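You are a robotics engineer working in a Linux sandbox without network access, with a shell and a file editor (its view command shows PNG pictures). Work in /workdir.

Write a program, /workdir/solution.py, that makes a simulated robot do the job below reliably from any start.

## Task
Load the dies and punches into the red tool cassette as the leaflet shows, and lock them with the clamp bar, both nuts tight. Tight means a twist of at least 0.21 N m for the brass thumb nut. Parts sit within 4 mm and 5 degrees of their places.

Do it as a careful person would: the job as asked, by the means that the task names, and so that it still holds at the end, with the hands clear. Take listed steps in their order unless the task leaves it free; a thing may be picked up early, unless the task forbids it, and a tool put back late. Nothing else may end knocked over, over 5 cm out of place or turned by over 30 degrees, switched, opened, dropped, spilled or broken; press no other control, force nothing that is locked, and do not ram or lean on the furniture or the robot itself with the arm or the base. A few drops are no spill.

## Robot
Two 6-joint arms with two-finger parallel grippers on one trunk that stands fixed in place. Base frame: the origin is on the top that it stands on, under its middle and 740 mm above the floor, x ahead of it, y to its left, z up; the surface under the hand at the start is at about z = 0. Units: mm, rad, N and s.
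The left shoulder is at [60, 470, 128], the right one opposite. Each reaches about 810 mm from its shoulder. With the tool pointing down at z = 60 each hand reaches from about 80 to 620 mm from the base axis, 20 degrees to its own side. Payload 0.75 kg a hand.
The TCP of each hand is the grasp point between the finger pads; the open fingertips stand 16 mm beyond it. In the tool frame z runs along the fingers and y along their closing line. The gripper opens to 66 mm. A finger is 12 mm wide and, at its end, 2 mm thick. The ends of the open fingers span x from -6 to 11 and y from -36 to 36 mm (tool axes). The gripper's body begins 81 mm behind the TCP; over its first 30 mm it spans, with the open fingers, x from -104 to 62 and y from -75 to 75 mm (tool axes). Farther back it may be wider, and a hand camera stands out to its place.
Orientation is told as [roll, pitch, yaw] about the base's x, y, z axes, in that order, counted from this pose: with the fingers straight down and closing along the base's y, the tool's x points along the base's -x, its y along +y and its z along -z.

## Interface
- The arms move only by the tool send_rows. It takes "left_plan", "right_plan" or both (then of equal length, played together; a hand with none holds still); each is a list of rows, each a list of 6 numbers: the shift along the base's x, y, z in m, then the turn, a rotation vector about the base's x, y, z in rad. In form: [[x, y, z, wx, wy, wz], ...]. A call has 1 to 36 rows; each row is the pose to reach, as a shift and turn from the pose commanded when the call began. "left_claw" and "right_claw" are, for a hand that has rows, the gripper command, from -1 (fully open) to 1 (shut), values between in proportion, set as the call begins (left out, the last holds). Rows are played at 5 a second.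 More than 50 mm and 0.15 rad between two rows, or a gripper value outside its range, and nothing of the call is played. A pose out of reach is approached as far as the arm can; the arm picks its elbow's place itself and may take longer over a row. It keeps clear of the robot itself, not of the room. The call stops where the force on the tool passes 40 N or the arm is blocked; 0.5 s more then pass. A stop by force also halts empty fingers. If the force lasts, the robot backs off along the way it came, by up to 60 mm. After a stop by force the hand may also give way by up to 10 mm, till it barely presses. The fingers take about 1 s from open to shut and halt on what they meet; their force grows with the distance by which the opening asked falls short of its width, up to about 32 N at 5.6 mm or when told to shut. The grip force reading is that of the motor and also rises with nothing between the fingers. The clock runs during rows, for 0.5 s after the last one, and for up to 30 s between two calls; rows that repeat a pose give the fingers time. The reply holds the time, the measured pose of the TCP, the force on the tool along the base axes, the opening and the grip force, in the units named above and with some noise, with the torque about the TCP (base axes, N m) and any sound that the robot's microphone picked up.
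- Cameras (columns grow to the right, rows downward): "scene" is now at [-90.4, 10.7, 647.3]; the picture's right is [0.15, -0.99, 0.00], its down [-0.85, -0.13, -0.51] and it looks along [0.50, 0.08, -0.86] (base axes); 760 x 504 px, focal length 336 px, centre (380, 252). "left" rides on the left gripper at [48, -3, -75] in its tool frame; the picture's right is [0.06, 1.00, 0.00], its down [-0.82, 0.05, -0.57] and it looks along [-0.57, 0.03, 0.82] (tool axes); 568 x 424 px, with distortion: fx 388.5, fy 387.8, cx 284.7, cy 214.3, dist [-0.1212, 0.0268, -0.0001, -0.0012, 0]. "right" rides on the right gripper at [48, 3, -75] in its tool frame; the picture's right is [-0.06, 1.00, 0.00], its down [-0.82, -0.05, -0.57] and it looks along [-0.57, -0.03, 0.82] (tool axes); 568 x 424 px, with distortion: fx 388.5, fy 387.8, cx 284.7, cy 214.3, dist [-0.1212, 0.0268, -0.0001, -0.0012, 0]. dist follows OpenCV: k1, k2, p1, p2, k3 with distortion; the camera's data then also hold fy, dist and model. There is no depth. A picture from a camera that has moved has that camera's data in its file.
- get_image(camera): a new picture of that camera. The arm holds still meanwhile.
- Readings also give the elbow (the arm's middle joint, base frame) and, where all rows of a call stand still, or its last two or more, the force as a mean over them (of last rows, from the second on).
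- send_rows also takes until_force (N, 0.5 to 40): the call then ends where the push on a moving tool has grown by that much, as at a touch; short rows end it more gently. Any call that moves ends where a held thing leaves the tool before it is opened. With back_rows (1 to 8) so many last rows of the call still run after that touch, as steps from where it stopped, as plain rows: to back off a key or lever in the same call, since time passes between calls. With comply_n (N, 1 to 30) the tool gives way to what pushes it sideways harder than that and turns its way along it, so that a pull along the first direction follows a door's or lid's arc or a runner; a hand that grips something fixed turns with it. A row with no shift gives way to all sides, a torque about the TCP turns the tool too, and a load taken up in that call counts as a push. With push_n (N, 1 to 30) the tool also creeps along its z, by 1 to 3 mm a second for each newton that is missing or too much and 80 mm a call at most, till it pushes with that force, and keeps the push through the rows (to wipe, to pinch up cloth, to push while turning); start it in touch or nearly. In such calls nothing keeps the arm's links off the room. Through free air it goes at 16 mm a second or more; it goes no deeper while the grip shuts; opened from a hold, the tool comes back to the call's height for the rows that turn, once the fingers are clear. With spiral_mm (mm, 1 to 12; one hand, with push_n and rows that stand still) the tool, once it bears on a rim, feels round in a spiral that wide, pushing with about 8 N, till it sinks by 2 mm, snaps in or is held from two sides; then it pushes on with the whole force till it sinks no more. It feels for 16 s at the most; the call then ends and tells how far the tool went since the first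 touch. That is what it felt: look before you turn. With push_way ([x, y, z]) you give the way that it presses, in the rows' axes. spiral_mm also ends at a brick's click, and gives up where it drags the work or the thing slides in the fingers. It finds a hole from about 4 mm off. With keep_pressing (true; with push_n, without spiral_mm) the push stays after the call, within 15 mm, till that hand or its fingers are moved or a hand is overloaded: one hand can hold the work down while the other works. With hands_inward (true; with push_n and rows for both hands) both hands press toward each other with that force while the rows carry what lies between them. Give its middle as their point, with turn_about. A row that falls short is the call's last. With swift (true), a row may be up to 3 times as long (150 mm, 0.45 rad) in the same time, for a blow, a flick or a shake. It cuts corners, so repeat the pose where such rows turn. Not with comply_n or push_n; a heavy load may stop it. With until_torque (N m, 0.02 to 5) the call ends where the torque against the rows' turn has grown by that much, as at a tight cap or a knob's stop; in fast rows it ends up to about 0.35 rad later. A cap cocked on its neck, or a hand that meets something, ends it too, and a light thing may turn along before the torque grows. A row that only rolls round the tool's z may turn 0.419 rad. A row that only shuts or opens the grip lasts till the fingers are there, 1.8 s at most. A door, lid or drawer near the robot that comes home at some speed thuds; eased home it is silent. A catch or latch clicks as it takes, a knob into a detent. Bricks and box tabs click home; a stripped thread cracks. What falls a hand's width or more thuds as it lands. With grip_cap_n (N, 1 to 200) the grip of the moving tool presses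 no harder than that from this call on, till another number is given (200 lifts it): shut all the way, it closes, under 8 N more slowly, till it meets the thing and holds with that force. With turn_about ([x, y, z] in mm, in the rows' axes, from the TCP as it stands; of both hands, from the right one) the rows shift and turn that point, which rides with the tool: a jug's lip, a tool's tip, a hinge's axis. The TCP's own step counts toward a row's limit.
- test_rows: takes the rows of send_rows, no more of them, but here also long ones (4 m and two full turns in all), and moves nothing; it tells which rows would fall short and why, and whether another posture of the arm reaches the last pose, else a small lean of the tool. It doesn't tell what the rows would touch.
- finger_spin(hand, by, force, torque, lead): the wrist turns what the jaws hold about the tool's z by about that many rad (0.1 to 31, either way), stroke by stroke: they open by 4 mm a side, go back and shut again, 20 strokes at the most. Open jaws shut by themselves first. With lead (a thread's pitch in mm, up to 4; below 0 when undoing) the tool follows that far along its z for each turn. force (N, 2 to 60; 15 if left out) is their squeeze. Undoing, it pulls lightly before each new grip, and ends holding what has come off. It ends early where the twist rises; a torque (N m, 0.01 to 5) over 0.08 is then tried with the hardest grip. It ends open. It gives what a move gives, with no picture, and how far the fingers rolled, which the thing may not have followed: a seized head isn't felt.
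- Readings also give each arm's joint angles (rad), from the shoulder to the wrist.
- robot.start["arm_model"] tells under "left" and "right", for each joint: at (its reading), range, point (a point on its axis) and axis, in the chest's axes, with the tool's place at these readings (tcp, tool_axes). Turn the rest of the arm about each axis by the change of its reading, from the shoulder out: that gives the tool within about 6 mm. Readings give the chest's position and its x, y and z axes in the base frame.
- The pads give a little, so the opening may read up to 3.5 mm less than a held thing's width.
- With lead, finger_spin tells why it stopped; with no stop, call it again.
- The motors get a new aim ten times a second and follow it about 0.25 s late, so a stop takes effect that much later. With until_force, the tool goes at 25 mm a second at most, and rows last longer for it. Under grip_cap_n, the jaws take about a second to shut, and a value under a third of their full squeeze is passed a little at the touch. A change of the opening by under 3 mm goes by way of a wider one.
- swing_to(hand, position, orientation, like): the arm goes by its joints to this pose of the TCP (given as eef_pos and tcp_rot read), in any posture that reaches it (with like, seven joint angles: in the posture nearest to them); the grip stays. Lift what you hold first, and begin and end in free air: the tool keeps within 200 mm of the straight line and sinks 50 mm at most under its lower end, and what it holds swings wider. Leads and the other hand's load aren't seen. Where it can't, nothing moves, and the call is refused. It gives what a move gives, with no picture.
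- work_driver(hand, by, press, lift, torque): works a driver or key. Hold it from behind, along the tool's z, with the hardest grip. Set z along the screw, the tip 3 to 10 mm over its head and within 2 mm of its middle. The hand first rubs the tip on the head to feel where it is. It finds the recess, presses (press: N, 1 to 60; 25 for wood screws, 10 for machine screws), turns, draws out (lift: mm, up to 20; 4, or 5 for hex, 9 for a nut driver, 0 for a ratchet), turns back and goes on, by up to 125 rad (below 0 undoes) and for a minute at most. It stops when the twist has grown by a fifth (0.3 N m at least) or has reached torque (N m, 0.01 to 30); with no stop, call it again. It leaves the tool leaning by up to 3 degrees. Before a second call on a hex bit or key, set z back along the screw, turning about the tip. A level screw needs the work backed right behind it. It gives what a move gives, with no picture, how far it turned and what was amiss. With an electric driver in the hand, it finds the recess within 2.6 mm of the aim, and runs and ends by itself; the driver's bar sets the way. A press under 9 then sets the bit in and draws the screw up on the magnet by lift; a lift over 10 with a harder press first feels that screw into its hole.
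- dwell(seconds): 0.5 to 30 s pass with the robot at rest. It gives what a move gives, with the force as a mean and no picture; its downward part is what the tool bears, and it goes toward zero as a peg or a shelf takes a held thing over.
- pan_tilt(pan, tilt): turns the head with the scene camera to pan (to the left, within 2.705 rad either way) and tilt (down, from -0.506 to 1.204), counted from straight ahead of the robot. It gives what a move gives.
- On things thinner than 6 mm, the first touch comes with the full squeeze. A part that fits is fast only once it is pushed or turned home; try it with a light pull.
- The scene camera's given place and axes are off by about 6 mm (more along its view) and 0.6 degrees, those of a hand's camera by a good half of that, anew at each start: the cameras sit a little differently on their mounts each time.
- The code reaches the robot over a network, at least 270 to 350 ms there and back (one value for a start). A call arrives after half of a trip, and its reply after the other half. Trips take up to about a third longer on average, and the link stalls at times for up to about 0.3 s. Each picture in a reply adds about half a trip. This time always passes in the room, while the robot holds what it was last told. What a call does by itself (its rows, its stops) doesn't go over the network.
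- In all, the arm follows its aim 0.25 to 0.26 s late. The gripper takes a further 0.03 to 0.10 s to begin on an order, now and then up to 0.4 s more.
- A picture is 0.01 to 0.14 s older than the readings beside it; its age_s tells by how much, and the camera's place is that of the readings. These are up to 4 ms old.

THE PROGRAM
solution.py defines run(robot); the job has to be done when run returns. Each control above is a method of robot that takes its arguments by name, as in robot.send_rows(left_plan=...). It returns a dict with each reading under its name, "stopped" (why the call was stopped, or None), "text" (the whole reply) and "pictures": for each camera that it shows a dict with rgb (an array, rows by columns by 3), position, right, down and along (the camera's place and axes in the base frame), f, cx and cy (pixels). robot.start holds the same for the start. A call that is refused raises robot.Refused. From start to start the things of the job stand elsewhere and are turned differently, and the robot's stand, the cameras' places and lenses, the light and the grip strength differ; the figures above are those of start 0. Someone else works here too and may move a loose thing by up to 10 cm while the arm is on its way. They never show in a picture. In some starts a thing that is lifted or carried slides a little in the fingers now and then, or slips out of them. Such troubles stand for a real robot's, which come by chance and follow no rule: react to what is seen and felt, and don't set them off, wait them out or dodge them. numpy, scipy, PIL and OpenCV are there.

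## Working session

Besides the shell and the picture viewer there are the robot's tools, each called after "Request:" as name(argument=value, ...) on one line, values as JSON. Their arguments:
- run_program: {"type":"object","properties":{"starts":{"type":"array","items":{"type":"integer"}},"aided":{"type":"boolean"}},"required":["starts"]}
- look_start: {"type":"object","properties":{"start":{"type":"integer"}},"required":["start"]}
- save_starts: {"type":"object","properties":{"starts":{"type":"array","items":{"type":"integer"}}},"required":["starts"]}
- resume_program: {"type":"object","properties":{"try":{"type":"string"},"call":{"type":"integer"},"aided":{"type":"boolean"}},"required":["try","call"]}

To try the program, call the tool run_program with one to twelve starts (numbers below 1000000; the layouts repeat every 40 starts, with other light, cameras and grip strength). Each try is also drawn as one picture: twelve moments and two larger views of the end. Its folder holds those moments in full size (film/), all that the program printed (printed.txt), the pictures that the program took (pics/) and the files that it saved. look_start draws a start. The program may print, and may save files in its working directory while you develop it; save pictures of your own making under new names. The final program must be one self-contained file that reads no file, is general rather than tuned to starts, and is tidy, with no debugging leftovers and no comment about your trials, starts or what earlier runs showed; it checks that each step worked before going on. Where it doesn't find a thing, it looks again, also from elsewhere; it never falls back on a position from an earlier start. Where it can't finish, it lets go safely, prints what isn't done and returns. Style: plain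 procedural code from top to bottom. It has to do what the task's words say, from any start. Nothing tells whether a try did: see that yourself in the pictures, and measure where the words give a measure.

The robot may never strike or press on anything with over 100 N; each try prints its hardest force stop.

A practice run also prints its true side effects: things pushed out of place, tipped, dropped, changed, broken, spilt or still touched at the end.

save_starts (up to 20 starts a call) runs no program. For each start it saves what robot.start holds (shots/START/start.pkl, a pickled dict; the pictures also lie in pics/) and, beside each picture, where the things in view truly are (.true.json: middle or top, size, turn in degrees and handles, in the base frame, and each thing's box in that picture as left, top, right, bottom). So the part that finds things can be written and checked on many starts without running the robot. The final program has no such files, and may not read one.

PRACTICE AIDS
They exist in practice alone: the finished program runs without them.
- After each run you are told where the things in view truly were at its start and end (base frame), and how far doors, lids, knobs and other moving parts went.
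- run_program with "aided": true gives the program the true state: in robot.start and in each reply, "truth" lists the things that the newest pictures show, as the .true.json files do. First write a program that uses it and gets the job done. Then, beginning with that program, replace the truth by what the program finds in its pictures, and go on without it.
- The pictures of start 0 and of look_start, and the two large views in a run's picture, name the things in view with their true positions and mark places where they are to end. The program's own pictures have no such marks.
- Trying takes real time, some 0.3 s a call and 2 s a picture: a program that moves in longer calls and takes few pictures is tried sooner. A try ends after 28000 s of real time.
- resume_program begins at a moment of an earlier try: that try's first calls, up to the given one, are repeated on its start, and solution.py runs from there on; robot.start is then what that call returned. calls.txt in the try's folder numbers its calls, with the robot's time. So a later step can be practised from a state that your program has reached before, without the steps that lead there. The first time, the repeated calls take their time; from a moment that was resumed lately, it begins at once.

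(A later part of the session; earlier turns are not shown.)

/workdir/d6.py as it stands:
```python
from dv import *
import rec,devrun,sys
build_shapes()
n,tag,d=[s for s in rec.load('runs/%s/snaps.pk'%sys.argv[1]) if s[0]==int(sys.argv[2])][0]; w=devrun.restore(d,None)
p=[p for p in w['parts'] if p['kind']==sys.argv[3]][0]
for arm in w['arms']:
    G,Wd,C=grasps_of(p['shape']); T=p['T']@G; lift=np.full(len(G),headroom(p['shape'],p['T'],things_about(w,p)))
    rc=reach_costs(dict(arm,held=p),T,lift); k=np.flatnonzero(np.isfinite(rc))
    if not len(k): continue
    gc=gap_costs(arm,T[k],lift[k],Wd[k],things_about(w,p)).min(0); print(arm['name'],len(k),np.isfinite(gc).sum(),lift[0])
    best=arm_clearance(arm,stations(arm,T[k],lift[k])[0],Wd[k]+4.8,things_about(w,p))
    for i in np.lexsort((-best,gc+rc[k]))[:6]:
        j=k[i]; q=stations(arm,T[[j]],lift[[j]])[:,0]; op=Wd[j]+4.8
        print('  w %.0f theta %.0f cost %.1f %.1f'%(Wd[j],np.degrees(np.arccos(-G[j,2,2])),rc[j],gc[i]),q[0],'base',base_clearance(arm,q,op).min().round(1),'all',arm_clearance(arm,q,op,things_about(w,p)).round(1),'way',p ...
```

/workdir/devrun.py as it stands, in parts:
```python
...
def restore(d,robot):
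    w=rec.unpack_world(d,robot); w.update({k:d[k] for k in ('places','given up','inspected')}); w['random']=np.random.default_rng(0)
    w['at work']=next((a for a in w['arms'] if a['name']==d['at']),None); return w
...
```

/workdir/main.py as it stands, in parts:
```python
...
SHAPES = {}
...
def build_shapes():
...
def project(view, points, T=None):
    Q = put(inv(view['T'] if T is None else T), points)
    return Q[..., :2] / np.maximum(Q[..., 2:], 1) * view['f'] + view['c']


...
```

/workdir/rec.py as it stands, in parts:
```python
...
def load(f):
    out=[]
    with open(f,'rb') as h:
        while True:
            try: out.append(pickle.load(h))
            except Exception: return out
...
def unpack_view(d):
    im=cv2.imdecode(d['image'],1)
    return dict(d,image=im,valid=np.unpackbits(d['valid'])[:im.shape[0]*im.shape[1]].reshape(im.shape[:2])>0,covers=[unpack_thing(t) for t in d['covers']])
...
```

Request:
run_program(starts=[121,122,126,128,129,131,134,135,136,137,138,144], aided=true)

```text
start 121: the program ran to its end; ended at 1503 s after 677 calls; force stops 0; side effects: none; picture: runs/032_start121/film.png
truly, at the start (base frame, mm): green-banded die middle [393.0, 112.0, 30.0], turned -109.0 degrees; red-banded die middle [301.0, 349.0, 30.0], turned -32.0 degrees; blue-banded die middle [194.0, 354.0, 30.0], turned 65.0 degrees; yellow-banded die middle [413.0, 210.0, 30.0], turned 37.0 degrees; ear punch middle [94.0, -296.0, 40.0], turned 4.0 degrees; orange-banded punch middle [310.0, -503.0, 40.0], turned 116.0 degrees; blue-banded punch middle [437.0, -328.0, 40.0], turned 150.0 degrees; ear punch middle [165.0, -335.0, 40.0], turned -76.0 degrees; clamp bar middle [402.0, -123.0, 47.0], turned -88.0 degrees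; brass thumb nut middle [168.0, -45.0, 9.0], turned 134.0 degrees; brass thumb nut middle [123.0, -177.0, 9.0], turned -170.0 degrees; leaflet middle [617.0, 63.0, 133.0], turned -104.0 degrees
truly, at the end (base frame, mm): green-banded die middle [258.0, -19.0, 40.0], turned -90.0 degrees; red-banded die middle [258.0, -49.0, 40.0], turned 90.0 degrees; blue-banded die middle [258.0, -84.0, 40.0], turned 90.0 degrees; yellow-banded die middle [258.0, -125.0, 40.0], turned -90.0 degrees; ear punch middle [322.0, -13.0, 50.0], turned 90.0 degrees; orange-banded punch middle [322.0, -56.0, 50.0], turned 90.0 degrees; blue-banded punch middle [322.0, -87.0, 50.0], turned 90.0 degrees; ear punch middle [322.0, -127.0, 50.0], turned -90.0 degrees; clamp bar middle [290.0, -70.0, 79.0], turned -90.0 degrees; brass thumb nut middle [290.0, 48.0, 49.0], turned 159.0 degrees; brass thumb nut middle [290.0, -188.0, 49.0], turned -107.0 degrees; ring binder middle [620.0, 460.0, 159.0], turned -88.0 degrees
677 All parts are in the cassette and both nuts are tight.
calls 677 clock 1503 cpu 82 real 1475 MB 323

start 122: the program ran to its end; ended at 1449 s after 623 calls; force stops 0; side effects: none; picture: runs/032_start122/film.png
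truly, at the start (base frame, mm): green-banded die middle [113.0, 132.0, 30.0], turned 152.0 degrees; red-banded die middle [76.0, 305.0, 30.0], turned 10.0 degrees; blue-banded die middle [490.0, 332.0, 30.0], turned 103.0 degrees; yellow-banded die middle [477.0, 412.0, 30.0], turned 131.0 degrees; ear punch middle [289.0, -139.0, 40.0], turned 123.0 degrees; orange-banded punch middle [442.0, -372.0, 40.0], turned 120.0 degrees; blue-banded punch middle [514.0, -281.0, 40.0], turned 175.0 degrees; ear punch middle [148.0, -302.0, 14.0], turned 166.0 degrees; clamp bar middle [428.0, 32.0, 47.0], turned 105.0 degrees; brass thumb nut middle [109.0, 231.0, 9.0], turned 148.0 degrees; brass thumb nut middle [398.0, -176.0, 9.0], turned -46.0 degrees; leaflet middle [613.0, -24.0, 133.0], turned -88.0 degrees
truly, at the end (base frame, mm): green-banded die middle [258.0, 81.0, 40.0], turned 90.0 degrees; red-banded die middle [258.0, 51.0, 40.0], turned -90.0 degrees; blue-banded die middle [258.0, 16.0, 40.0], turned -90.0 degrees; yellow-banded die middle [258.0, -26.0, 40.0], turned -90.0 degrees; ear punch middle [322.0, 87.0, 50.0], turned 90.0 degrees; orange-banded punch middle [322.0, 44.0, 50.0], turned -90.0 degrees; blue-banded punch middle [322.0, 14.0, 50.0], turned -90.0 degrees; ear punch middle [322.0, -27.0, 50.0], turned -90.0 degrees; clamp bar middle [291.0, 30.0, 79.0], turned 90.0 degrees; brass thumb nut middle [290.0, 148.0, 49.0], turned -142.0 degrees; brass thumb nut middle [290.0, -88.0, 49.0], turned -17.0 degrees; ring binder middle [620.0, 560.0, 159.0], turned -88.0 degrees
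623 All parts are in the cassette and both nuts are tight.
calls 623 clock 1449 cpu 77 real 1417 MB 296

start 126: the program ran to its end; ended at 1041 s after 300 calls; force stops 0; side effects: none; picture: runs/032_start126/film.png
truly, at the start (base frame, mm): green-banded die middle [37.0, 289.0, 30.0], turned -60.0 degrees; red-banded die middle [295.0, 180.0, 30.0], turned 94.0 degrees; blue-banded die middle [126.0, 234.0, 30.0], turned -116.0 degrees; yellow-banded die middle [408.0, 257.0, 30.0], turned 107.0 degrees; ear punch middle [95.0, -108.0, 40.0], turned -77.0 degrees; orange-banded punch middle [128.0, 13.0, 40.0], turned 152.0 degrees; blue-banded punch middle [376.0, -271.0, 40.0], turned 175.0 degrees; ear punch middle [237.0, -469.0, 40.0], turned -124.0 degrees; clamp bar middle [387.0, -74.0, 47.0], turned -87.0 degrees; brass thumb nut middle [341.0, 401.0, 9.0], turned -163.0 degrees; brass thumb nut middle [318.0, -206.0, 9.0], turned -3.0 degrees; leaflet middle [568.0, -83.0, 133.0], turned -100.0 degrees
truly, at the end (base frame, mm): green-banded die middle [37.0, 289.0, 30.0], turned -60.0 degrees; red-banded die middle [295.0, 180.0, 30.0], turned 94.0 degrees; blue-banded die middle [126.0, 234.0, 30.0], turned -116.0 degrees; yellow-banded die middle [408.0, 257.0, 30.0], turned 107.0 degrees; ear punch middle [272.0, 37.0, 50.0], turned 90.0 degrees; orange-banded punch middle [77.0, 42.0, 17.0], turned 172.0 degrees; blue-banded punch middle [376.0, -271.0, 40.0], turned 175.0 degrees; ear punch middle [272.0, -77.0, 50.0], turned -90.0 degrees; clamp bar middle [387.0, -74.0, 47.0], turned -87.0 degrees; brass thumb nut middle [341.0, 401.0, 9.0], turned -163.0 degrees; brass thumb nut middle [318.0, -206.0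, 9.0], turned -3.0 degrees; ring binder middle [570.0, 510.0, 159.0], turned -88.0 degrees
157 Setback: stopped in row 1 (right hand): the held thing left the tool; the comma
174 Setback: there is no way to bring the orange punch to its place
188 Setback: there is no way to bring the orange punch to its place
202 Setback: there is no way to bring the orange punch to its place
216 Setback: there is no way to bring the orange punch to its place
230 Setback: there is no way to bring the orange punch to its place
300 Not done: orange punch
300 Not done: blue punch
300 Not done: green die
300 Not done: red die
300 Not done: blue die
300 Not done: yellow die
300 Not done: clamp bar
300 Not done: nut
300 Not done: nut
calls 300 clock 1040 cpu 255 real 1133 MB 297

start 128: the program ran to its end; ended at 1522 s after 666 calls; force stops 0; side effects: none; picture: runs/032_start128/film.png
truly, at the start (base frame, mm): green-banded die middle [46.0, 314.0, 30.0], turned 78.0 degrees; red-banded die middle [485.0, 512.0, 30.0], turned 68.0 degrees; blue-banded die middle [193.0, 501.0, 17.0], turned -85.0 degrees; yellow-banded die middle [444.0, 308.0, 30.0], turned 165.0 degrees; ear punch middle [96.0, -229.0, 40.0], turned -39.0 degrees; orange-banded punch middle [86.0, 86.0, 40.0], turned 20.0 degrees; blue-banded punch middle [106.0, -160.0, 40.0], turned -132.0 degrees; ear punch middle [438.0, -84.0, 40.0], turned 136.0 degrees; clamp bar middle [416.0, 113.0, 47.0], turned -85.0 degrees; brass thumb nut middle [335.0, 306.0, 9.0], turned 76.0 degrees; brass thumb nut middle [157.0, 15.0, 9.0], turned 21.0 degrees; pen pot middle [690.0, -370.0, 49.0], turned -90.0 degrees; ring binder middle [620.0, 660.0, 159.0], turned -88.0 degrees
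truly, at the end (base frame, mm): green-banded die middle [258.0, 181.0, 40.0], turned 90.0 degrees; red-banded die middle [258.0, 151.0, 40.0], turned -90.0 degrees; blue-banded die middle [258.0, 116.0, 40.0], turned 90.0 degrees; yellow-banded die middle [258.0, 75.0, 40.0], turned 90.0 degrees; ear punch middle [322.0, 73.0, 50.0], turned -90.0 degrees; orange-banded punch middle [322.0, 144.0, 50.0], turned 90.0 degrees; blue-banded punch middle [322.0, 112.0, 50.0], turned -91.0 degrees; ear punch middle [322.0, 187.0, 50.0], turned 90.0 degrees; clamp bar middle [290.0, 131.0, 79.0], turned -90.0 degrees; brass thumb nut middle [290.0, 248.0, 49.0], turned 156.0 degrees; brass thumb nut middle [290.0, 12.0, 49.0], turned 40.0 degrees; ring binder middle [620.0, 660.0, 159.0], turned -88.0 degrees
666 All parts are in the cassette and both nuts are tight.
calls 666 clock 1521 cpu 87 real 1502 MB 289

start 129: the program ran to its end; ended at 1461 s after 657 calls; force stops 0; side effects: none; picture: runs/032_start129/film.png
truly, at the start (base frame, mm): green-banded die middle [149.0, 99.0, 30.0], turned -39.0 degrees; red-banded die middle [260.0, 222.0, 30.0], turned -43.0 degrees; blue-banded die middle [39.0, 207.0, 30.0], turned 0.0 degrees; yellow-banded die middle [347.0, 218.0, 30.0], turned 70.0 degrees; ear punch middle [193.0, -407.0, 40.0], turned -138.0 degrees; orange-banded punch middle [409.0, -79.0, 40.0], turned 12.0 degrees; blue-banded punch middle [258.0, -150.0, 14.0], turned -109.0 degrees; ear punch middle [161.0, -1.0, 40.0], turned -96.0 degrees; clamp bar middle [445.0, 158.0, 47.0], turned 85.0 degrees; brass thumb nut middle [369.0, 31.0, 9.0], turned 93.0 degrees; brass thumb nut middle [96.0, -203.0, 9.0], turned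 -96.0 degrees; leaflet middle [631.0, -44.0, 133.0], turned -91.0 degrees; pen pot middle [690.0, -470.0, 49.0], turned -90.0 degrees
truly, at the end (base frame, mm): green-banded die middle [258.0, 81.0, 40.0], turned -90.0 degrees; red-banded die middle [258.0, 51.0, 40.0], turned -90.0 degrees; blue-banded die middle [258.0, 16.0, 40.0], turned 90.0 degrees; yellow-banded die middle [258.0, -24.0, 40.0], turned 90.0 degrees; ear punch middle [322.0, -27.0, 50.0], turned -90.0 degrees; orange-banded punch middle [322.0, 44.0, 50.0], turned 90.0 degrees; blue-banded punch middle [322.0, 14.0, 50.0], turned -90.0 degrees; ear punch middle [322.0, 87.0, 50.0], turned 90.0 degrees; clamp bar middle [291.0, 29.0, 79.0], turned 90.0 degrees; brass thumb nut middle [290.0, 148.0, 49.0], turned 103.0 degrees; brass thumb nut middle [290.0, -88.0, 49.0], turned -66.0 degrees; ring binder middle [620.0, 560.0, 159.0], turned -88.0 degrees
657 All parts are in the cassette and both nuts are tight.
calls 657 clock 1460 cpu 87 real 1415 MB 328

start 131: the program ran to its end; ended at 1383 s after 586 calls; force stops 0; side effects: none; picture: runs/032_start131/film.png
truly, at the start (base frame, mm): green-banded die middle [439.0, 189.0, 30.0], turned 31.0 degrees; red-banded die middle [486.0, 377.0, 30.0], turned -169.0 degrees; blue-banded die middle [144.0, 250.0, 30.0], turned -160.0 degrees; yellow-banded die middle [378.0, 65.0, 30.0], turned 121.0 degrees; ear punch middle [93.0, -183.0, 40.0], turned 84.0 degrees; orange-banded punch middle [369.0, -383.0, 40.0], turned 132.0 degrees; blue-banded punch middle [422.0, -6.0, 40.0], turned -7.0 degrees; ear punch middle [409.0, -83.0, 40.0], turned 71.0 degrees; clamp bar middle [123.0, 29.0, 47.0],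 turned -90.0 degrees; brass thumb nut middle [422.0, 292.0, 9.0], turned -22.0 degrees; brass thumb nut middle [435.0, -186.0, 9.0], turned -44.0 degrees; leaflet middle [618.0, 107.0, 133.0], turned -98.0 degrees
truly, at the end (base frame, mm): green-banded die middle [258.0, 81.0, 40.0], turned 90.0 degrees; red-banded die middle [258.0, 51.0, 40.0], turned 90.0 degrees; blue-banded die middle [258.0, 16.0, 40.0], turned -90.0 degrees; yellow-banded die middle [258.0, -24.0, 40.0], turned 89.0 degrees; ear punch middle [322.0, -27.0, 50.0], turned -90.0 degrees; orange-banded punch middle [322.0, 43.0, 50.0], turned -90.0 degrees; blue-banded punch middle [322.0, 12.0, 50.0], turned -90.0 degrees; ear punch middle [322.0, 87.0, 50.0], turned 90.0 degrees; clamp bar middle [291.0, 30.0, 79.0], turned 90.0 degrees; brass thumb nut middle [290.0, 148.0, 49.0], turned 39.0 degrees; brass thumb nut middle [290.0, -88.0, 49.0], turned -34.0 degrees; ring binder middle [620.0, 560.0, 159.0], turned -88.0 degrees
586 All parts are in the cassette and both nuts are tight.
calls 586 clock 1382 cpu 81 real 1288 MB 292

start 134: the program ran to its end; ended at 1542 s after 669 calls; force stops 0; side effects: none; picture: runs/032_start134/film.png
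truly, at the start (base frame, mm): green-banded die middle [330.0, 399.0, 30.0], turned 53.0 degrees; red-banded die middle [142.0, -16.0, 30.0], turned 75.0 degrees; blue-banded die middle [338.0, 153.0, 30.0], turned -40.0 degrees; yellow-banded die middle [274.0, 160.0, 30.0], turned 2.0 degrees; ear punch middle [178.0, -328.0, 40.0], turned -64.0 degrees; orange-banded punch middle [470.0, -292.0, 40.0], turned 124.0 degrees; blue-banded punch middle [219.0, -446.0, 40.0], turned 10.0 degrees; ear punch middle [166.0, -119.0, 40.0], turned 106.0 degrees; clamp bar middle [424.0, -30.0, 47.0], turned 73.0 degrees; brass thumb nut middle [79.0, 134.0, 9.0], turned -171.0 degrees; brass thumb nut middle [450.0, -412.0, 9.0], turned 6.0 degrees; leaflet middle [633.0, 0.0, 133.0], turned -83.0 degrees
truly, at the end (base frame, mm): green-banded die middle [258.0, 31.0, 40.0], turned 90.0 degrees; red-banded die middle [258.0, 1.0, 40.0], turned 90.0 degrees; blue-banded die middle [258.0, -34.0, 40.0], turned 90.0 degrees; yellow-banded die middle [258.0, -76.0, 40.0], turned 90.0 degrees; ear punch middle [322.0, -77.0, 50.0], turned -90.0 degrees; orange-banded punch middle [322.0, -7.0, 50.0], turned -90.0 degrees; blue-banded punch middle [322.0, -37.0, 50.0], turned -90.0 degrees; ear punch middle [322.0, 37.0, 50.0], turned 90.0 degrees; clamp bar middle [291.0, -20.0, 79.0], turned 90.0 degrees; brass thumb nut middle [290.0, 98.0, 49.0], turned -114.0 degrees; brass thumb nut middle [290.0, -138.0, 49.0], turned 9.0 degrees; ring binder middle [620.0, 510.0, 159.0], turned -88.0 degrees
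158 Setback: stopped in row 15 (right hand): the held thing left the tool; the comm
669 All parts are in the cassette and both nuts are tight.
calls 669 clock 1542 cpu 83 real 1485 MB 309

start 135: the program ran to its end; ended at 1392 s after 593 calls; force stops 0; side effects: none; picture: runs/032_start135/film.png
truly, at the start (base frame, mm): green-banded die middle [420.0, 241.0, 30.0], turned 160.0 degrees; red-banded die middle [79.0, 261.0, 30.0], turned -34.0 degrees; blue-banded die middle [157.0, 74.0, 30.0], turned -8.0 degrees; yellow-banded die middle [149.0, 241.0, 30.0], turned 39.0 degrees; ear punch middle [395.0, -141.0, 40.0], turned -5.0 degrees; orange-banded punch middle [170.0, -151.0, 40.0], turned 122.0 degrees; blue-banded punch middle [447.0, -270.0, 40.0], turned 5.0 degrees; ear punch middle [171.0, -275.0, 40.0], turned 26.0 degrees; clamp bar middle [436.0, 37.0, 47.0], turned -89.0 degrees; brass thumb nut middle [102.0, 152.0, 9.0], turned 89.0 degrees; brass thumb nut middle [170.0, -45.0, 9.0], turned -98.0 degrees; leaflet middle [611.0, 101.0, 133.0], turned -90.0 degrees
truly, at the end (base frame, mm): green-banded die middle [258.0, 81.0, 40.0], turned 90.0 degrees; red-banded die middle [258.0, 51.0, 40.0], turned -90.0 degrees; blue-banded die middle [258.0, 16.0, 40.0], turned 90.0 degrees; yellow-banded die middle [258.0, -25.0, 40.0], turned 90.0 degrees; ear punch middle [322.0, 87.0, 50.0], turned 90.0 degrees; orange-banded punch middle [322.0, 43.0, 50.0], turned 90.0 degrees; blue-banded punch middle [322.0, 12.0, 50.0], turned 90.0 degrees; ear punch middle [322.0, -27.0, 50.0], turned -90.0 degrees; clamp bar middle [291.0, 29.0, 79.0], turned -90.0 degrees; brass thumb nut middle [290.0, 148.0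, 49.0], turned 157.0 degrees; brass thumb nut middle [290.0, -88.0, 49.0], turned -23.0 degrees; ring binder middle [620.0, 560.0, 159.0], turned -88.0 degrees
593 All parts are in the cassette and both nuts are tight.
calls 593 clock 1392 cpu 75 real 1284 MB 320

start 136: the program ran to its end; ended at 1460 s after 607 calls; force stops 0; side effects: none; picture: runs/032_start136/film.png
truly, at the start (base frame, mm): green-banded die middle [514.0, 294.0, 30.0], turned 100.0 degrees; red-banded die middle [458.0, 228.0, 30.0], turned 0.0 degrees; blue-banded die middle [117.0, 99.0, 30.0], turned -156.0 degrees; yellow-banded die middle [413.0, 304.0, 30.0], turned -12.0 degrees; ear punch middle [115.0, -59.0, 40.0], turned 90.0 degrees; orange-banded punch middle [16.0, -128.0, 40.0], turned -78.0 degrees; blue-banded punch middle [410.0, -386.0, 40.0], turned 62.0 degrees; ear punch middle [448.0, -179.0, 40.0], turned -119.0 degrees; clamp bar middle [406.0, 4.0, 47.0], turned -106.0 degrees; brass thumb nut middle [100.0, 212.0, 9.0], turned 101.0 degrees; brass thumb nut middle [131.0, -324.0, 9.0], turned -63.0 degrees; leaflet middle [626.0, -23.0, 133.0], turned -96.0 degrees; pen pot middle [690.0, -520.0, 49.0], turned -90.0 degrees
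truly, at the end (base frame, mm): green-banded die middle [258.0, 31.0, 40.0], turned 90.0 degrees; red-banded die middle [258.0, 1.0, 40.0], turned 90.0 degrees; blue-banded die middle [258.0, -34.0, 40.0], turned -90.0 degrees; yellow-banded die middle [258.0, -76.0, 40.0], turned 90.0 degrees; ear punch middle [322.0, 37.0, 50.0], turned 90.0 degrees; orange-banded punch middle [322.0, -6.0, 50.0], turned -90.0 degrees; blue-banded punch middle [322.0, -36.0, 50.0], turned -90.0 degrees; ear punch middle [322.0, -77.0, 50.0], turned -90.0 degrees; clamp bar middle [289.0, -19.0, 79.0], turned -90.0 degrees; brass thumb nut middle [290.0, 98.0, 49.0], turned 176.0 degrees; brass thumb nut middle [290.0, -138.0, 49.0], turned -45.0 degrees; ring binder middle [620.0, 510.0, 159.0], turned -88.0 degrees
607 All parts are in the cassette and both nuts are tight.
calls 607 clock 1460 cpu 79 real 1388 MB 319

start 137: the program ran to its end; ended at 1600 s after 672 calls; force stops 0; side effects: none; picture: runs/032_start137/film.png
truly, at the start (base frame, mm): green-banded die middle [136.0, 325.0, 30.0], turned -173.0 degrees; red-banded die middle [45.0, 328.0, 30.0], turned 178.0 degrees; blue-banded die middle [331.0, 201.0, 30.0], turned -4.0 degrees; yellow-banded die middle [414.0, 392.0, 30.0], turned 15.0 degrees; ear punch middle [353.0, -284.0, 40.0], turned 65.0 degrees; orange-banded punch middle [347.0, -64.0, 40.0], turned -14.0 degrees; blue-banded punch middle [56.0, -227.0, 40.0], turned 0.0 degrees; ear punch middle [108.0, -46.0, 40.0], turned -8.0 degrees; clamp bar middle [398.0, 147.0, 47.0], turned -91.0 degrees; brass thumb nut middle [30.0, 125.0, 9.0], turned -176.0 degrees; brass thumb nut middle [415.0, -88.0, 9.0],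 turned -10.0 degrees; leaflet middle [567.0, -35.0, 133.0], turned -87.0 degrees
truly, at the end (base frame, mm): green-banded die middle [208.0, 81.0, 40.0], turned -90.0 degrees; red-banded die middle [208.0, 51.0, 40.0], turned 90.0 degrees; blue-banded die middle [208.0, 16.0, 40.0], turned -90.0 degrees; yellow-banded die middle [208.0, -26.0, 40.0], turned 90.0 degrees; ear punch middle [272.0, -27.0, 50.0], turned -90.0 degrees; orange-banded punch middle [272.0, 44.0, 50.0], turned 90.0 degrees; blue-banded punch middle [272.0, 12.0, 50.0], turned -90.0 degrees; ear punch middle [272.0, 87.0, 50.0], turned 90.0 degrees; clamp bar middle [241.0, 29.0, 79.0], turned -90.0 degrees; brass thumb nut middle [240.0, 148.0, 49.0], turned -156.0 degrees; brass thumb nut middle [240.0, -88.0, 49.0], turned 68.0 degrees; ring binder middle [570.0, 560.0, 159.0], turned -88.0 degrees
233 Setback: the left arm fell short
258 Setback: the left arm fell short
672 All parts are in the cassette and both nuts are tight.
calls 672 clock 1599 cpu 93 real 1607 MB 302

start 138: the program ran to its end; ended at 1521 s after 659 calls; force stops 0; side effects: none; picture: runs/032_start138/film.png
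truly, at the start (base frame, mm): green-banded die middle [465.0, 255.0, 30.0], turned -94.0 degrees; red-banded die middle [400.0, 234.0, 30.0], turned 139.0 degrees; blue-banded die middle [164.0, 374.0, 30.0], turned 19.0 degrees; yellow-banded die middle [133.0, 108.0, 30.0], turned -76.0 degrees; ear punch middle [435.0, -133.0, 40.0], turned 53.0 degrees; orange-banded punch middle [373.0, -435.0, 14.0], turned -4.0 degrees; blue-banded punch middle [141.0, -251.0, 40.0], turned 17.0 degrees; ear punch middle [443.0, -265.0, 40.0], turned -58.0 degrees; clamp bar middle [417.0, 54.0, 47.0], turned -85.0 degrees; brass thumb nut middle [161.0, 198.0, 9.0], turned 27.0 degrees; brass thumb nut middle [243.0, -426.0, 9.0], turned -103.0 degrees; leaflet middle [618.0, 77.0, 133.0], turned -88.0 degrees; pen pot middle [690.0, -470.0, 49.0], turned -90.0 degrees
truly, at the end (base frame, mm): green-banded die middle [258.0, 81.0, 40.0], turned -90.0 degrees; red-banded die middle [258.0, 51.0, 40.0], turned -90.0 degrees; blue-banded die middle [258.0, 16.0, 40.0], turned 90.0 degrees; yellow-banded die middle [258.0, -24.0, 40.0], turned 90.0 degrees; ear punch middle [322.0, 87.0, 50.0], turned 90.0 degrees; orange-banded punch middle [322.0, 43.0, 50.0], turned -90.0 degrees; blue-banded punch middle [322.0, 12.0, 50.0], turned -90.0 degrees; ear punch middle [322.0, -27.0, 50.0], turned -90.0 degrees; clamp bar middle [290.0, 30.0, 79.0], turned -90.0 degrees; brass thumb nut middle [290.0, 148.0, 49.0], turned 42.0 degrees; brass thumb nut middle [290.0, -88.0, 49.0], turned -93.0 degrees; ring binder middle [620.0, 560.0, 159.0], turned -88.0 degrees
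292 Setback: the left arm fell short
659 All parts are in the cassette and both nuts are tight.
calls 659 clock 1520 cpu 82 real 1445 MB 291

start 144: the program ran to its end; ended at 1656 s after 693 calls; force stops 0; side effects: none; picture: runs/032_start144/film.png
truly, at the start (base frame, mm): green-banded die middle [196.0, 440.0, 17.0], turned 17.0 degrees; red-banded die middle [501.0, 337.0, 30.0], turned -36.0 degrees; blue-banded die middle [165.0, 310.0, 30.0], turned 53.0 degrees; yellow-banded die middle [260.0, 564.0, 30.0], turned -20.0 degrees; ear punch middle [174.0, -340.0, 40.0], turned -174.0 degrees; orange-banded punch middle [424.0, -110.0, 40.0], turned -102.0 degrees; blue-banded punch middle [427.0, -222.0, 40.0], turned -138.0 degrees; ear punch middle [298.0, -56.0, 40.0], turned -128.0 degrees; clamp bar middle [419.0, 188.0, 47.0], turned -90.0 degrees; brass thumb nut middle [197.0, -21.0, 9.0], turned -139.0 degrees; brass thumb nut middle [190.0, 117.0, 9.0], turned -15.0 degrees; leaflet middle [597.0, 67.0, 133.0], turned -80.0 degrees
truly, at the end (base frame, mm): green-banded die middle [258.0, 181.0, 40.0], turned -90.0 degrees; red-banded die middle [258.0, 151.0, 40.0], turned 90.0 degrees; blue-banded die middle [258.0, 116.0, 40.0], turned 90.0 degrees; yellow-banded die middle [258.0, 75.0, 40.0], turned 90.0 degrees; ear punch middle [322.0, 73.0, 50.0], turned -90.0 degrees; orange-banded punch middle [322.0, 144.0, 50.0], turned -90.0 degrees; blue-banded punch middle [322.0, 113.0, 50.0], turned -90.0 degrees; ear punch middle [322.0, 187.0, 50.0], turned 90.0 degrees; clamp bar middle [291.0, 129.0, 79.0], turned -90.0 degrees; brass thumb nut middle [290.0, 12.0, 49.0], turned -62.0 degrees;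 brass thumb nut middle [290.0, 248.0, 49.0], turned -1.0 degrees
693 All parts are in the cassette and both nuts are tight.
calls 693 clock 1655 cpu 133 real 1631 MB 294
```

```bash
cd /workdir; grep -v "  fit \|feel True\|in hand True" runs/032_start126/trace.txt | cut -c1-200 | sed -n 16,36p; python d6.py 032_start126 174 "orange punch"; for s in 137 138; do grep -B4 -A2 "STOP" runs/032_start$s/trace.txt | cut -c1-200; done
```

```text
 125   419 look_over: had 11 now 11 unknown [array([ 621., -504.])]
 125   419 PLAN ear punch    c=[ 237.5 -467.9   40.2] tilt   0.3 yaw -123.4 sc right cost 2.7 theta 8 width 26.0 open 36.0 last True -> c=[271.6 -76.2  50. ] tilt   0.0 yaw  -89.9 cpu 0
 141   451   lower from 25 True miss [-0.32  0.73  0.51] rot [ 0.52 -0.01  0.19]
 147   461 look_over: had 11 now 11 unknown [array([ 621., -504.])]
 147   461 PLAN orange punch c=[127.9  13.5  40.3] tilt   0.1 yaw  151.8 score right cost 2.6 theta 8 width 26.0 open 36.0 last True -> c=[271.5  -5.2  50. ] tilt   0.0 yaw   90.1 cpu 1
 157   481   STOP stopped in row 1 (right hand): the held thing left the tool; the commanded pose is now the measured one follow travel [130.33  16.42  80.98]
 157   481 PRINT Setback: stopped in row 1 (right hand): the held thing left the tool; the commanded pose is now the measured one
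 157   481 RECOVER right orange punch [130.33  16.42  80.98]
 168   509   spot [84. 36.] 3 orange punch c=[76.3 42.6 17.2] tilt  90.1 yaw  105.7 score 293 seen 459 sh [0.62 0.99 0.72] cpu 1
 168   509 look_over: had 10 now 11 unknown [array([ 621., -504.])]
 172   522 inspect
 172   522     ear punch    c=[31.4 56.2 50.4] tilt   0.2 yaw   89.7 score 268 seen 417 sh [0.67 1.   0.  ] at [31.51 50.3  10.11]
 172   522     ear punch    c=[ 31.1 -57.2  50.3] tilt   0.1 yaw  -90.2 score 262 seen 413 sh [0.65 1.   0.  ] at [ 31.15 -51.35  10.06]
 174   526 look_over: had 11 now 11 unknown [array([ 621., -504.])]
 174   526 PLAN orange punch c=[76.3 42.6 17.2] tilt  90.1 yaw  105.7 score 29 None cpu 4
 174   526 PLAN orange punch c=[76.3 42.6 17.2] tilt  90.1 yaw  105.7 score 29 None cpu 5
 174   526 PLAN orange punch c=[76.3 42.6 17.2] tilt  90.1 yaw  105.7 score 29 None cpu 4
 174   526 PLAN orange punch c=[76.3 42.6 17.2] tilt  90.1 yaw  105.7 score 29 None cpu 4
 174   526 PRINT Setback: there is no way to bring the orange punch to its place
 174   526 RECOVER left None [250.4  435.79 278.45]
 182   562   spot [84. 36.] 3 orange punch c=[76.3 42.4 17.1] tilt  90.1 yaw  114.5 score 300 seen 459 sh [0.63 0.99 0.74] cpu 1
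left 57 0 25.0
  w 26 theta 97 cost 0.0 inf [-1.47  0.44  1.64 -0.11  1.14  2.24] base 268.1 all [-12.3   3.3   6.4   0.7] way True
  w 26 theta 90 cost 0.0 inf [-1.52  0.39  1.71  0.    1.04  2.13] base 257.1 all [-14.8  -3.3   3.2  -3.3] way True
  w 26 theta 82 cost 0.0 inf [-1.57  0.36  1.76  0.14  0.95 -1.14] base 243.1 all [-18.   -7.1  -4.1  -5.2] way True
  w 26 theta 82 cost 0.0 inf [-1.58  0.36  1.78  0.15  0.95  1.99] base 246.2 all [-18.7 -11.9  -8.9  -9. ] way True
  w 26 theta 90 cost 0.0 inf [-1.52  0.4   1.71  0.    1.03  2.13] base 256.3 all [-18.8  -3.3  -0.8  -3.3] way True
  w 14 theta 97 cost 0.0 inf [-1.52  0.4   1.71 -0.12  1.1   2.19] base 248.7 all [-18.9  -9.1   0.7 -13. ] way True
right 25 0 25.0
  w 26 theta 97 cost 0.0 inf [ 1.49  0.62  1.33  0.13  1.14 -1.19] base 315.2 all [-12.3   3.3   6.4   0.7] way True
  w 26 theta 90 cost 0.0 inf [ 1.54  0.66  1.25 -0.    1.23 -1.09] base 323.0 all [-14.8  -3.3   3.2  -3.3] way True
  w 26 theta 82 cost 1.7 inf [ 1.58  0.7   1.18 -0.12  1.33  2.12] base 332.8 all [-18.   -7.1  -4.1  -5.2] way True
  w 26 theta 82 cost 0.3 inf [ 1.59  0.71  1.17 -0.12  1.34 -1.01] base 330.5 all [-18.7 -11.9  -8.9  -9. ] way True
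  w 26 theta 90 cost 0.0 inf [ 1.54  0.66  1.26 -0.    1.22 -1.09] base 322.4 all [-18.8  -3.3  -0.8  -3.3] way True
  w 14 theta 97 cost 0.0 inf [ 1.54  0.66  1.26  0.12  1.17 -1.13] base 328.7 all [-18.9  -9.1   0.7 -13. ] way True
 223   609   fit set_down green die    c=[205.9  81.   39.2] tilt   0.1 yaw   90.2 score 118 seen 166 sh [0.86 1.   0.  ] moved [-0.33  0.08  0.08  0.06 -0.1  -0.07]
 225   616 look_over: had 11 now 11 unknown [array([ 618., -453.])]
 225   616 PLAN red die      c=[ 42.2 327.4  29.5] tilt   0.1 yaw  178.5 score left cost 5.3 theta 15 width 26.0 open 36.0 last True -> c=[206.4  51.6  39.1] tilt   0.0 yaw  -89.7 cpu 1
 228   623   fit pick red die      c=[ 42.5 327.4  29.7] tilt   0.1 yaw  178.4 score 66 seen 96 sh [0.85 1.   0.  ] moved [ 0.3  -0.    0.16  0.01  0.03 -0.16]
 233   631   STOP the left arm fell short follow glide [ 50.54 327.34  66.61]
 233   631 PRINT Setback: the left arm fell short
 233   631 RECOVER left None [ 50.54 327.34  66.61]
--
 248   678     green die    c=[-32.2  51.1  39.6] tilt   0.2 yaw   90.3 score 110 seen 145 sh [0.85 1.   0.97] at [-32.11  51.16  10.24]
 250   686 look_over: had 11 now 11 unknown [array([ 618., -453.])]
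 250   686 PLAN red die      c=[ 42.2 327.4  29.7] tilt   0.1 yaw  178.7 score left cost 5.6 theta 15 width 26.0 open 36.0 last True -> c=[206.4  51.6  39.1] tilt   0.0 yaw  -89.7 cpu 4
 253   700   fit pick red die      c=[ 42.5 327.5  29.5] tilt   0.2 yaw  178.5 score 82 seen 132 sh [0.79 0.75 0.  ] moved [ 0.24  0.05 -0.21 -0.05  0.13 -0.13]
 258   708   STOP the left arm fell short follow glide [ 45.38 327.94  68.85]
 258   708 PRINT Setback: the left arm fell short
 258   708 RECOVER left None [ 45.38 327.94  68.85]
--
 499  1244   feel True 0.3,0.4,0.5
 502  1255   nut: z 64.9 spin 2.59 lag 11 twist 0.14 open 29.0 [('brass thumb ', [240.0, 148.0, 49.0], 2.0, 0)]
 505  1258   fit screw_down nut          c=[238.1 148.   49.7] tilt   0.1 yaw  104.5 score 38 seen 67 sh [0.61 0.   0.88] moved [ 0.04 -0.11 -1.2  -0.01  0.02 -0.  ]
 508  1267   feel True 0.3,-0.4,0.3
 511  1275   STOP stopped in row 22 (left hand): the torque grew by the amount asked; the commanded pose is now the measured one run_down screw_down [237.74 148.64  65.19]
 511  1275   nut: z 65.2 spin 0.36 lag 0 twist -0.20 open 28.4 [('brass thumb ', [240.0, 148.0, 49.0], -155.0, 0)]
 516  1283   feel True -0.3,-0.1,1.4
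--
 627  1506   feel True 0.4,0.9,-0.0
 631  1518   nut: z 64.9 spin 2.60 lag 5 twist 0.15 open 28.2 [('brass thumb ', [240.0, 148.0, 49.0], -156.0, 0), ('brass thumb ', [240.0, -88.0, 49.0], 172.0, 0)]
 634  1521   fit screw_down nut          c=[238.9 -88.6  48.5] tilt   0.2 yaw  105.2 score 35 seen 67 sh [0.56 0.   0.9 ] moved [ 0.02 -0.04 -0.97  0.01  0.01  0.06]
 637  1530   feel True -0.4,0.0,1.2
 640  1536   STOP stopped in row 14 (right hand): the torque grew by the amount asked; the commanded pose is now the measured one run_down screw_down [239.33 -88.79  66.57]
 640  1536   nut: z 66.6 spin -0.79 lag 0 twist -0.22 open 28.4 [('brass thumb ', [240.0, 148.0, 49.0], -156.0, 0), ('brass thumb ', [240.0, -88.0, 49.0], 68.0, 0)]
 645  1544   feel True 0.1,0.5,1.2
 282   732   fit set_down red die      c=[262.3  51.9  39.2] tilt   0.1 yaw  -89.6 score 73 seen 114 sh [0.75 1.   0.  ] moved [-1.04 -0.7   0.08  0.06 -0.12  0.01]
 284   739 look_over: had 11 now 11 unknown [array([ 678., -453.])]
 284   739 PLAN blue die     c=[166.2 374.2  29.2] tilt   0.2 yaw   19.6 score left cost 4.7 theta 30 width 26.0 open 36.0 last True -> c=[263.6  17.4  39.1] tilt   0.0 yaw   90.4 cpu 1
 287   745   fit pick blue die     c=[165.8 374.9  29.7] tilt   0.1 yaw   19.6 score 129 seen 204 sh [0.76 0.99 0.  ] moved [-0.31  0.65  0.5  -0.01 -0.13 -0.02]
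 292   754   STOP the left arm fell short follow glide [177.32 377.72  62.05]
 292   754 PRINT Setback: the left arm fell short
 292   754 RECOVER left None [177.32 377.72  62.05]
--
 489  1183   feel True -0.0,-0.4,-0.0
 492  1194   nut: z 64.6 spin 2.59 lag 13 twist 0.11 open 28.3 [('brass thumb ', [290.0, 148.0, 49.0], -154.0, 0)]
 495  1197   fit screw_down nut          c=[294.3 149.1  49.6] tilt   0.0 yaw   90.5 score 31 seen 68 sh [0.51 0.   0.88] moved [-0.01  0.13 -0.75 -0.    0.02 -0.02]
 498  1206   feel True 0.5,-0.9,0.3
 502  1215   STOP stopped in row 21 (left hand): the torque grew by the amount asked; the commanded pose is now the measured one run_down screw_down [294.25 149.46  65.07]
 502  1215   nut: z 65.1 spin 0.30 lag 0 twist -0.25 open 29.0 [('brass thumb ', [290.0, 148.0, 49.0], 42.0, 0)]
 507  1223   feel True 0.6,-0.6,0.4
--
 615  1427   feel True 0.2,-0.2,0.3
 618  1438   nut: z 65.0 spin 2.59 lag 7 twist 0.01 open 29.1 [('brass thumb ', [290.0, 148.0, 49.0], 42.0, 0), ('brass thumb ', [290.0, -88.0, 49.0], 61.0, 0)]
 621  1441   fit screw_down nut          c=[296.2 -86.5  48.8] tilt   0.1 yaw   90.3 score 43 seen 68 sh [0.67 0.   0.91] moved [ 0.05 -0.   -0.6  -0.   -0.01 -0.06]
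 624  1450   feel True -0.8,0.2,0.4
 628  1460   STOP stopped in row 21 (right hand): the torque grew by the amount asked; the commanded pose is now the measured one run_down screw_down [295.78 -87.    64.91]
 628  1460   nut: z 64.9 spin 0.25 lag 0 twist -0.20 open 28.2 [('brass thumb ', [290.0, 148.0, 49.0], 42.0, 0), ('brass thumb ', [290.0, -88.0, 49.0], -90.0, 0)]
 633  1469   feel True -0.0,0.4,0.7
```

View /workdir/runs/032_start126/film.png

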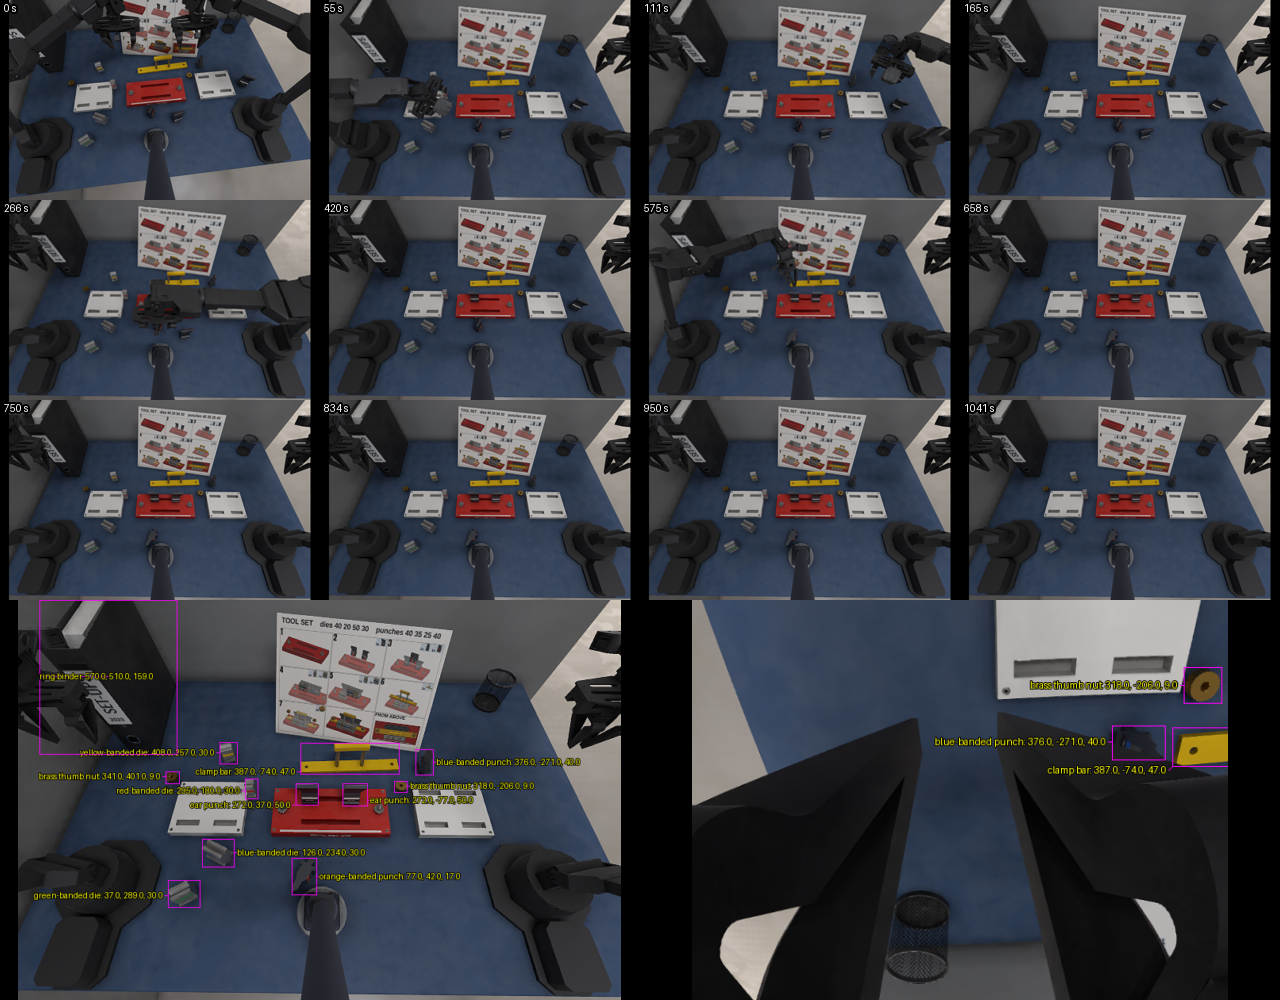

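```bash
cd /workdir && cat dv.py | head -50; cat d5.py; python - <<'E'
from dv import *
import rec,devrun
build_shapes()
V=[v for v in rec.load('runs/032_start126/views.pk') if v[1]=='recognise' and v[0] in (168,182)]
ims=[]
for n,tag,d,vs,spot in V[:1]:
    w=devrun.restore(d,None)
    for v in vs[:2]:
        v=rec.unpack_view(v); im=np.clip(v['rgb'].astype(float)*2.0,0,255).astype(np.uint8)[...,::-1].copy()
        for s in SHAPES['pole']['solids']:
            for p in project(v,s): cv2.circle(im,tuple(int(x) for x in np.clip(p,-999,999)),2,(0,0,255),-1)
        ims.append(im)
cv2.imwrite('/tmp/o.png',np.hstack(ims))
E
```

```text
"""dev helpers: drawing, truth"""
from main import *
import main,pickle,time
from PIL import Image
from crop import sheet
np.set_printoptions(precision=2,suppress=True,linewidth=180)
def draw(view,things,others=None,s=1,covers=True,box=None,col=(0,255,0)):
    im=(255*(view['image']/255.)**.6).astype(np.uint8)
    if covers and view['covers']:
        m=silhouette(view,view['covers']).astype(np.uint8); im[(m-cv2.erode(m,np.ones((3,3))))>0]=(255,0,255)
    im=cv2.resize(im,None,fx=s,fy=s,interpolation=cv2.INTER_CUBIC)
    for t in things:
        if 'points' not in t['shape']: continue
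        w=in_sight(view,t['shape'],inv(view['T'])@t['T'],[o for o in (others or things) if o is not t and 'see_through' not in o['shape']]); k=(w>0)&(t['shape']['clue']<0)
        uv=(project(view,put(t['T'],t['shape']['points'][k]))+.5)*s-.5; im[pixels(im,uv)]=col
    I=Image.fromarray(im)
    return I.crop([int(v*s) for v in box]) if box is not None else I
def around(view,p,r=60):
    u=project(view,np.array(p,float)); k=r*view['f']/norm(view['T'][:3,3]-p); return (u[0]-k,u[1]-k,u[0]+k,u[1]+k),k
def patch(view,things,p,r=60,size=260):
    b,k=around(view,p,r); s=max(1,int(round(size/2/k))); return draw(view,things,s=min(s,5),box=b).resize((size,size))
KIND={'green-banded die':'green die','red-banded die':'red die','blue-banded die':'blue die','yellow-banded die':'yellow die','ear punch':'ear punch','orange-banded punch':'orange punch','blue-banded punch':'blue punch','clamp bar':'clamp bar','brass thumb nut':'nut'}
def desc(t):
    T=t['T']; return '%-12s c=%s tilt %5.1f yaw %6.1f'%(t['kind'],centre_of(t).round(1),np.degrees(np.arccos(np.clip(T[2,2],-1,1))),np.degrees(np.arctan2(T[1,0],T[0,0])))+(' score %.0f seen %.0f sh %s'%(t['score'],np.ravel(t['seen'])[0],t['shares']) if 'score' in t else '')
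def old_views(f,hand,cal=None):
    L=pickle.load(open(f,'rb')); out=[]
    for i,(n,k,o) in enumerate(L):
        if 'clock' in o: last=o
        if n=='get_image' and k['camera']==hand: out.append((last,o))
    return out
def cal0(a):
    import dev2
    c=dev2.CAL[a['name']]; a['offsets']=np.radians(c[0])*([-1,1,1,-1,1,-1] if a['side']>0 else 1); a['base']=twist(np.array(c[1]))@a['base']; a['mount']=a['mount']@twist(np.array(c[2]))
def outline(im,view,things,col=(255,255,0),s=1):
    im=np.array(im)
    for t in things:
        m=silhouette(view,[t]).astype(np.uint8); m=cv2.resize(m,im.shape[1::-1],interpolation=cv2.INTER_NEAREST); im[(m-cv2.erode(m,np.ones((3,3))))>0]=col
    return Image.fromarray(im)
"""python d5.py RUN call : re-run recognise"""
from dv import *
import rec,sys,devrun
build_shapes(); ims=[]
for n,who,d,vs,spot in rec.load('runs/%s/views.pk'%sys.argv[1]):
    if who=='recognise' and n in map(int,sys.argv[2].split(',')):
        w=rec.unpack_world(d); vs=[rec.unpack_view(v) for v in vs]; got=[]; keep=main.convincing
        def conv(p): got.append(p); print('  ',desc(p),'collides',collides(p,screens(w),4.5)); return keep(p)
        main.convincing=conv; r=main.recognise(w,spot,vs); main.convincing=keep; print(n,spot,r and desc(r))
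        b=r or max(got,key=score_of)
        ims+=[patch(v,[b],spot,70,300) for v in vs]
sheet(ims,'/tmp/o.png',1250)Traceback (most recent call last):
  File "<stdin>", line 9, in <module>
KeyError: 'rgb'
```

```bash
cd /workdir && python - <<'E'
from dv import *
import rec,devrun
build_shapes()
V=[v for v in rec.load('runs/032_start126/views.pk') if v[1]=='recognise' and v[0] in (168,)]
ims=[]
for n,tag,d,vs,spot in V[:1]:
    w=devrun.restore(d,None)
    for v in vs[:2]:
        v=rec.unpack_view(v); im=(255*(v['image']/255.)**.5).astype(np.uint8)[...,::-1].copy()
        for s in SHAPES['pole']['solids']:
            for p in project(v,s): cv2.circle(im,tuple(int(x) for x in np.clip(p,-999,999)),2,(0,0,255),-1)
        ims.append(im)
cv2.imwrite('/tmp/o.png',np.hstack(ims))
E
```

```text
(no output)
```

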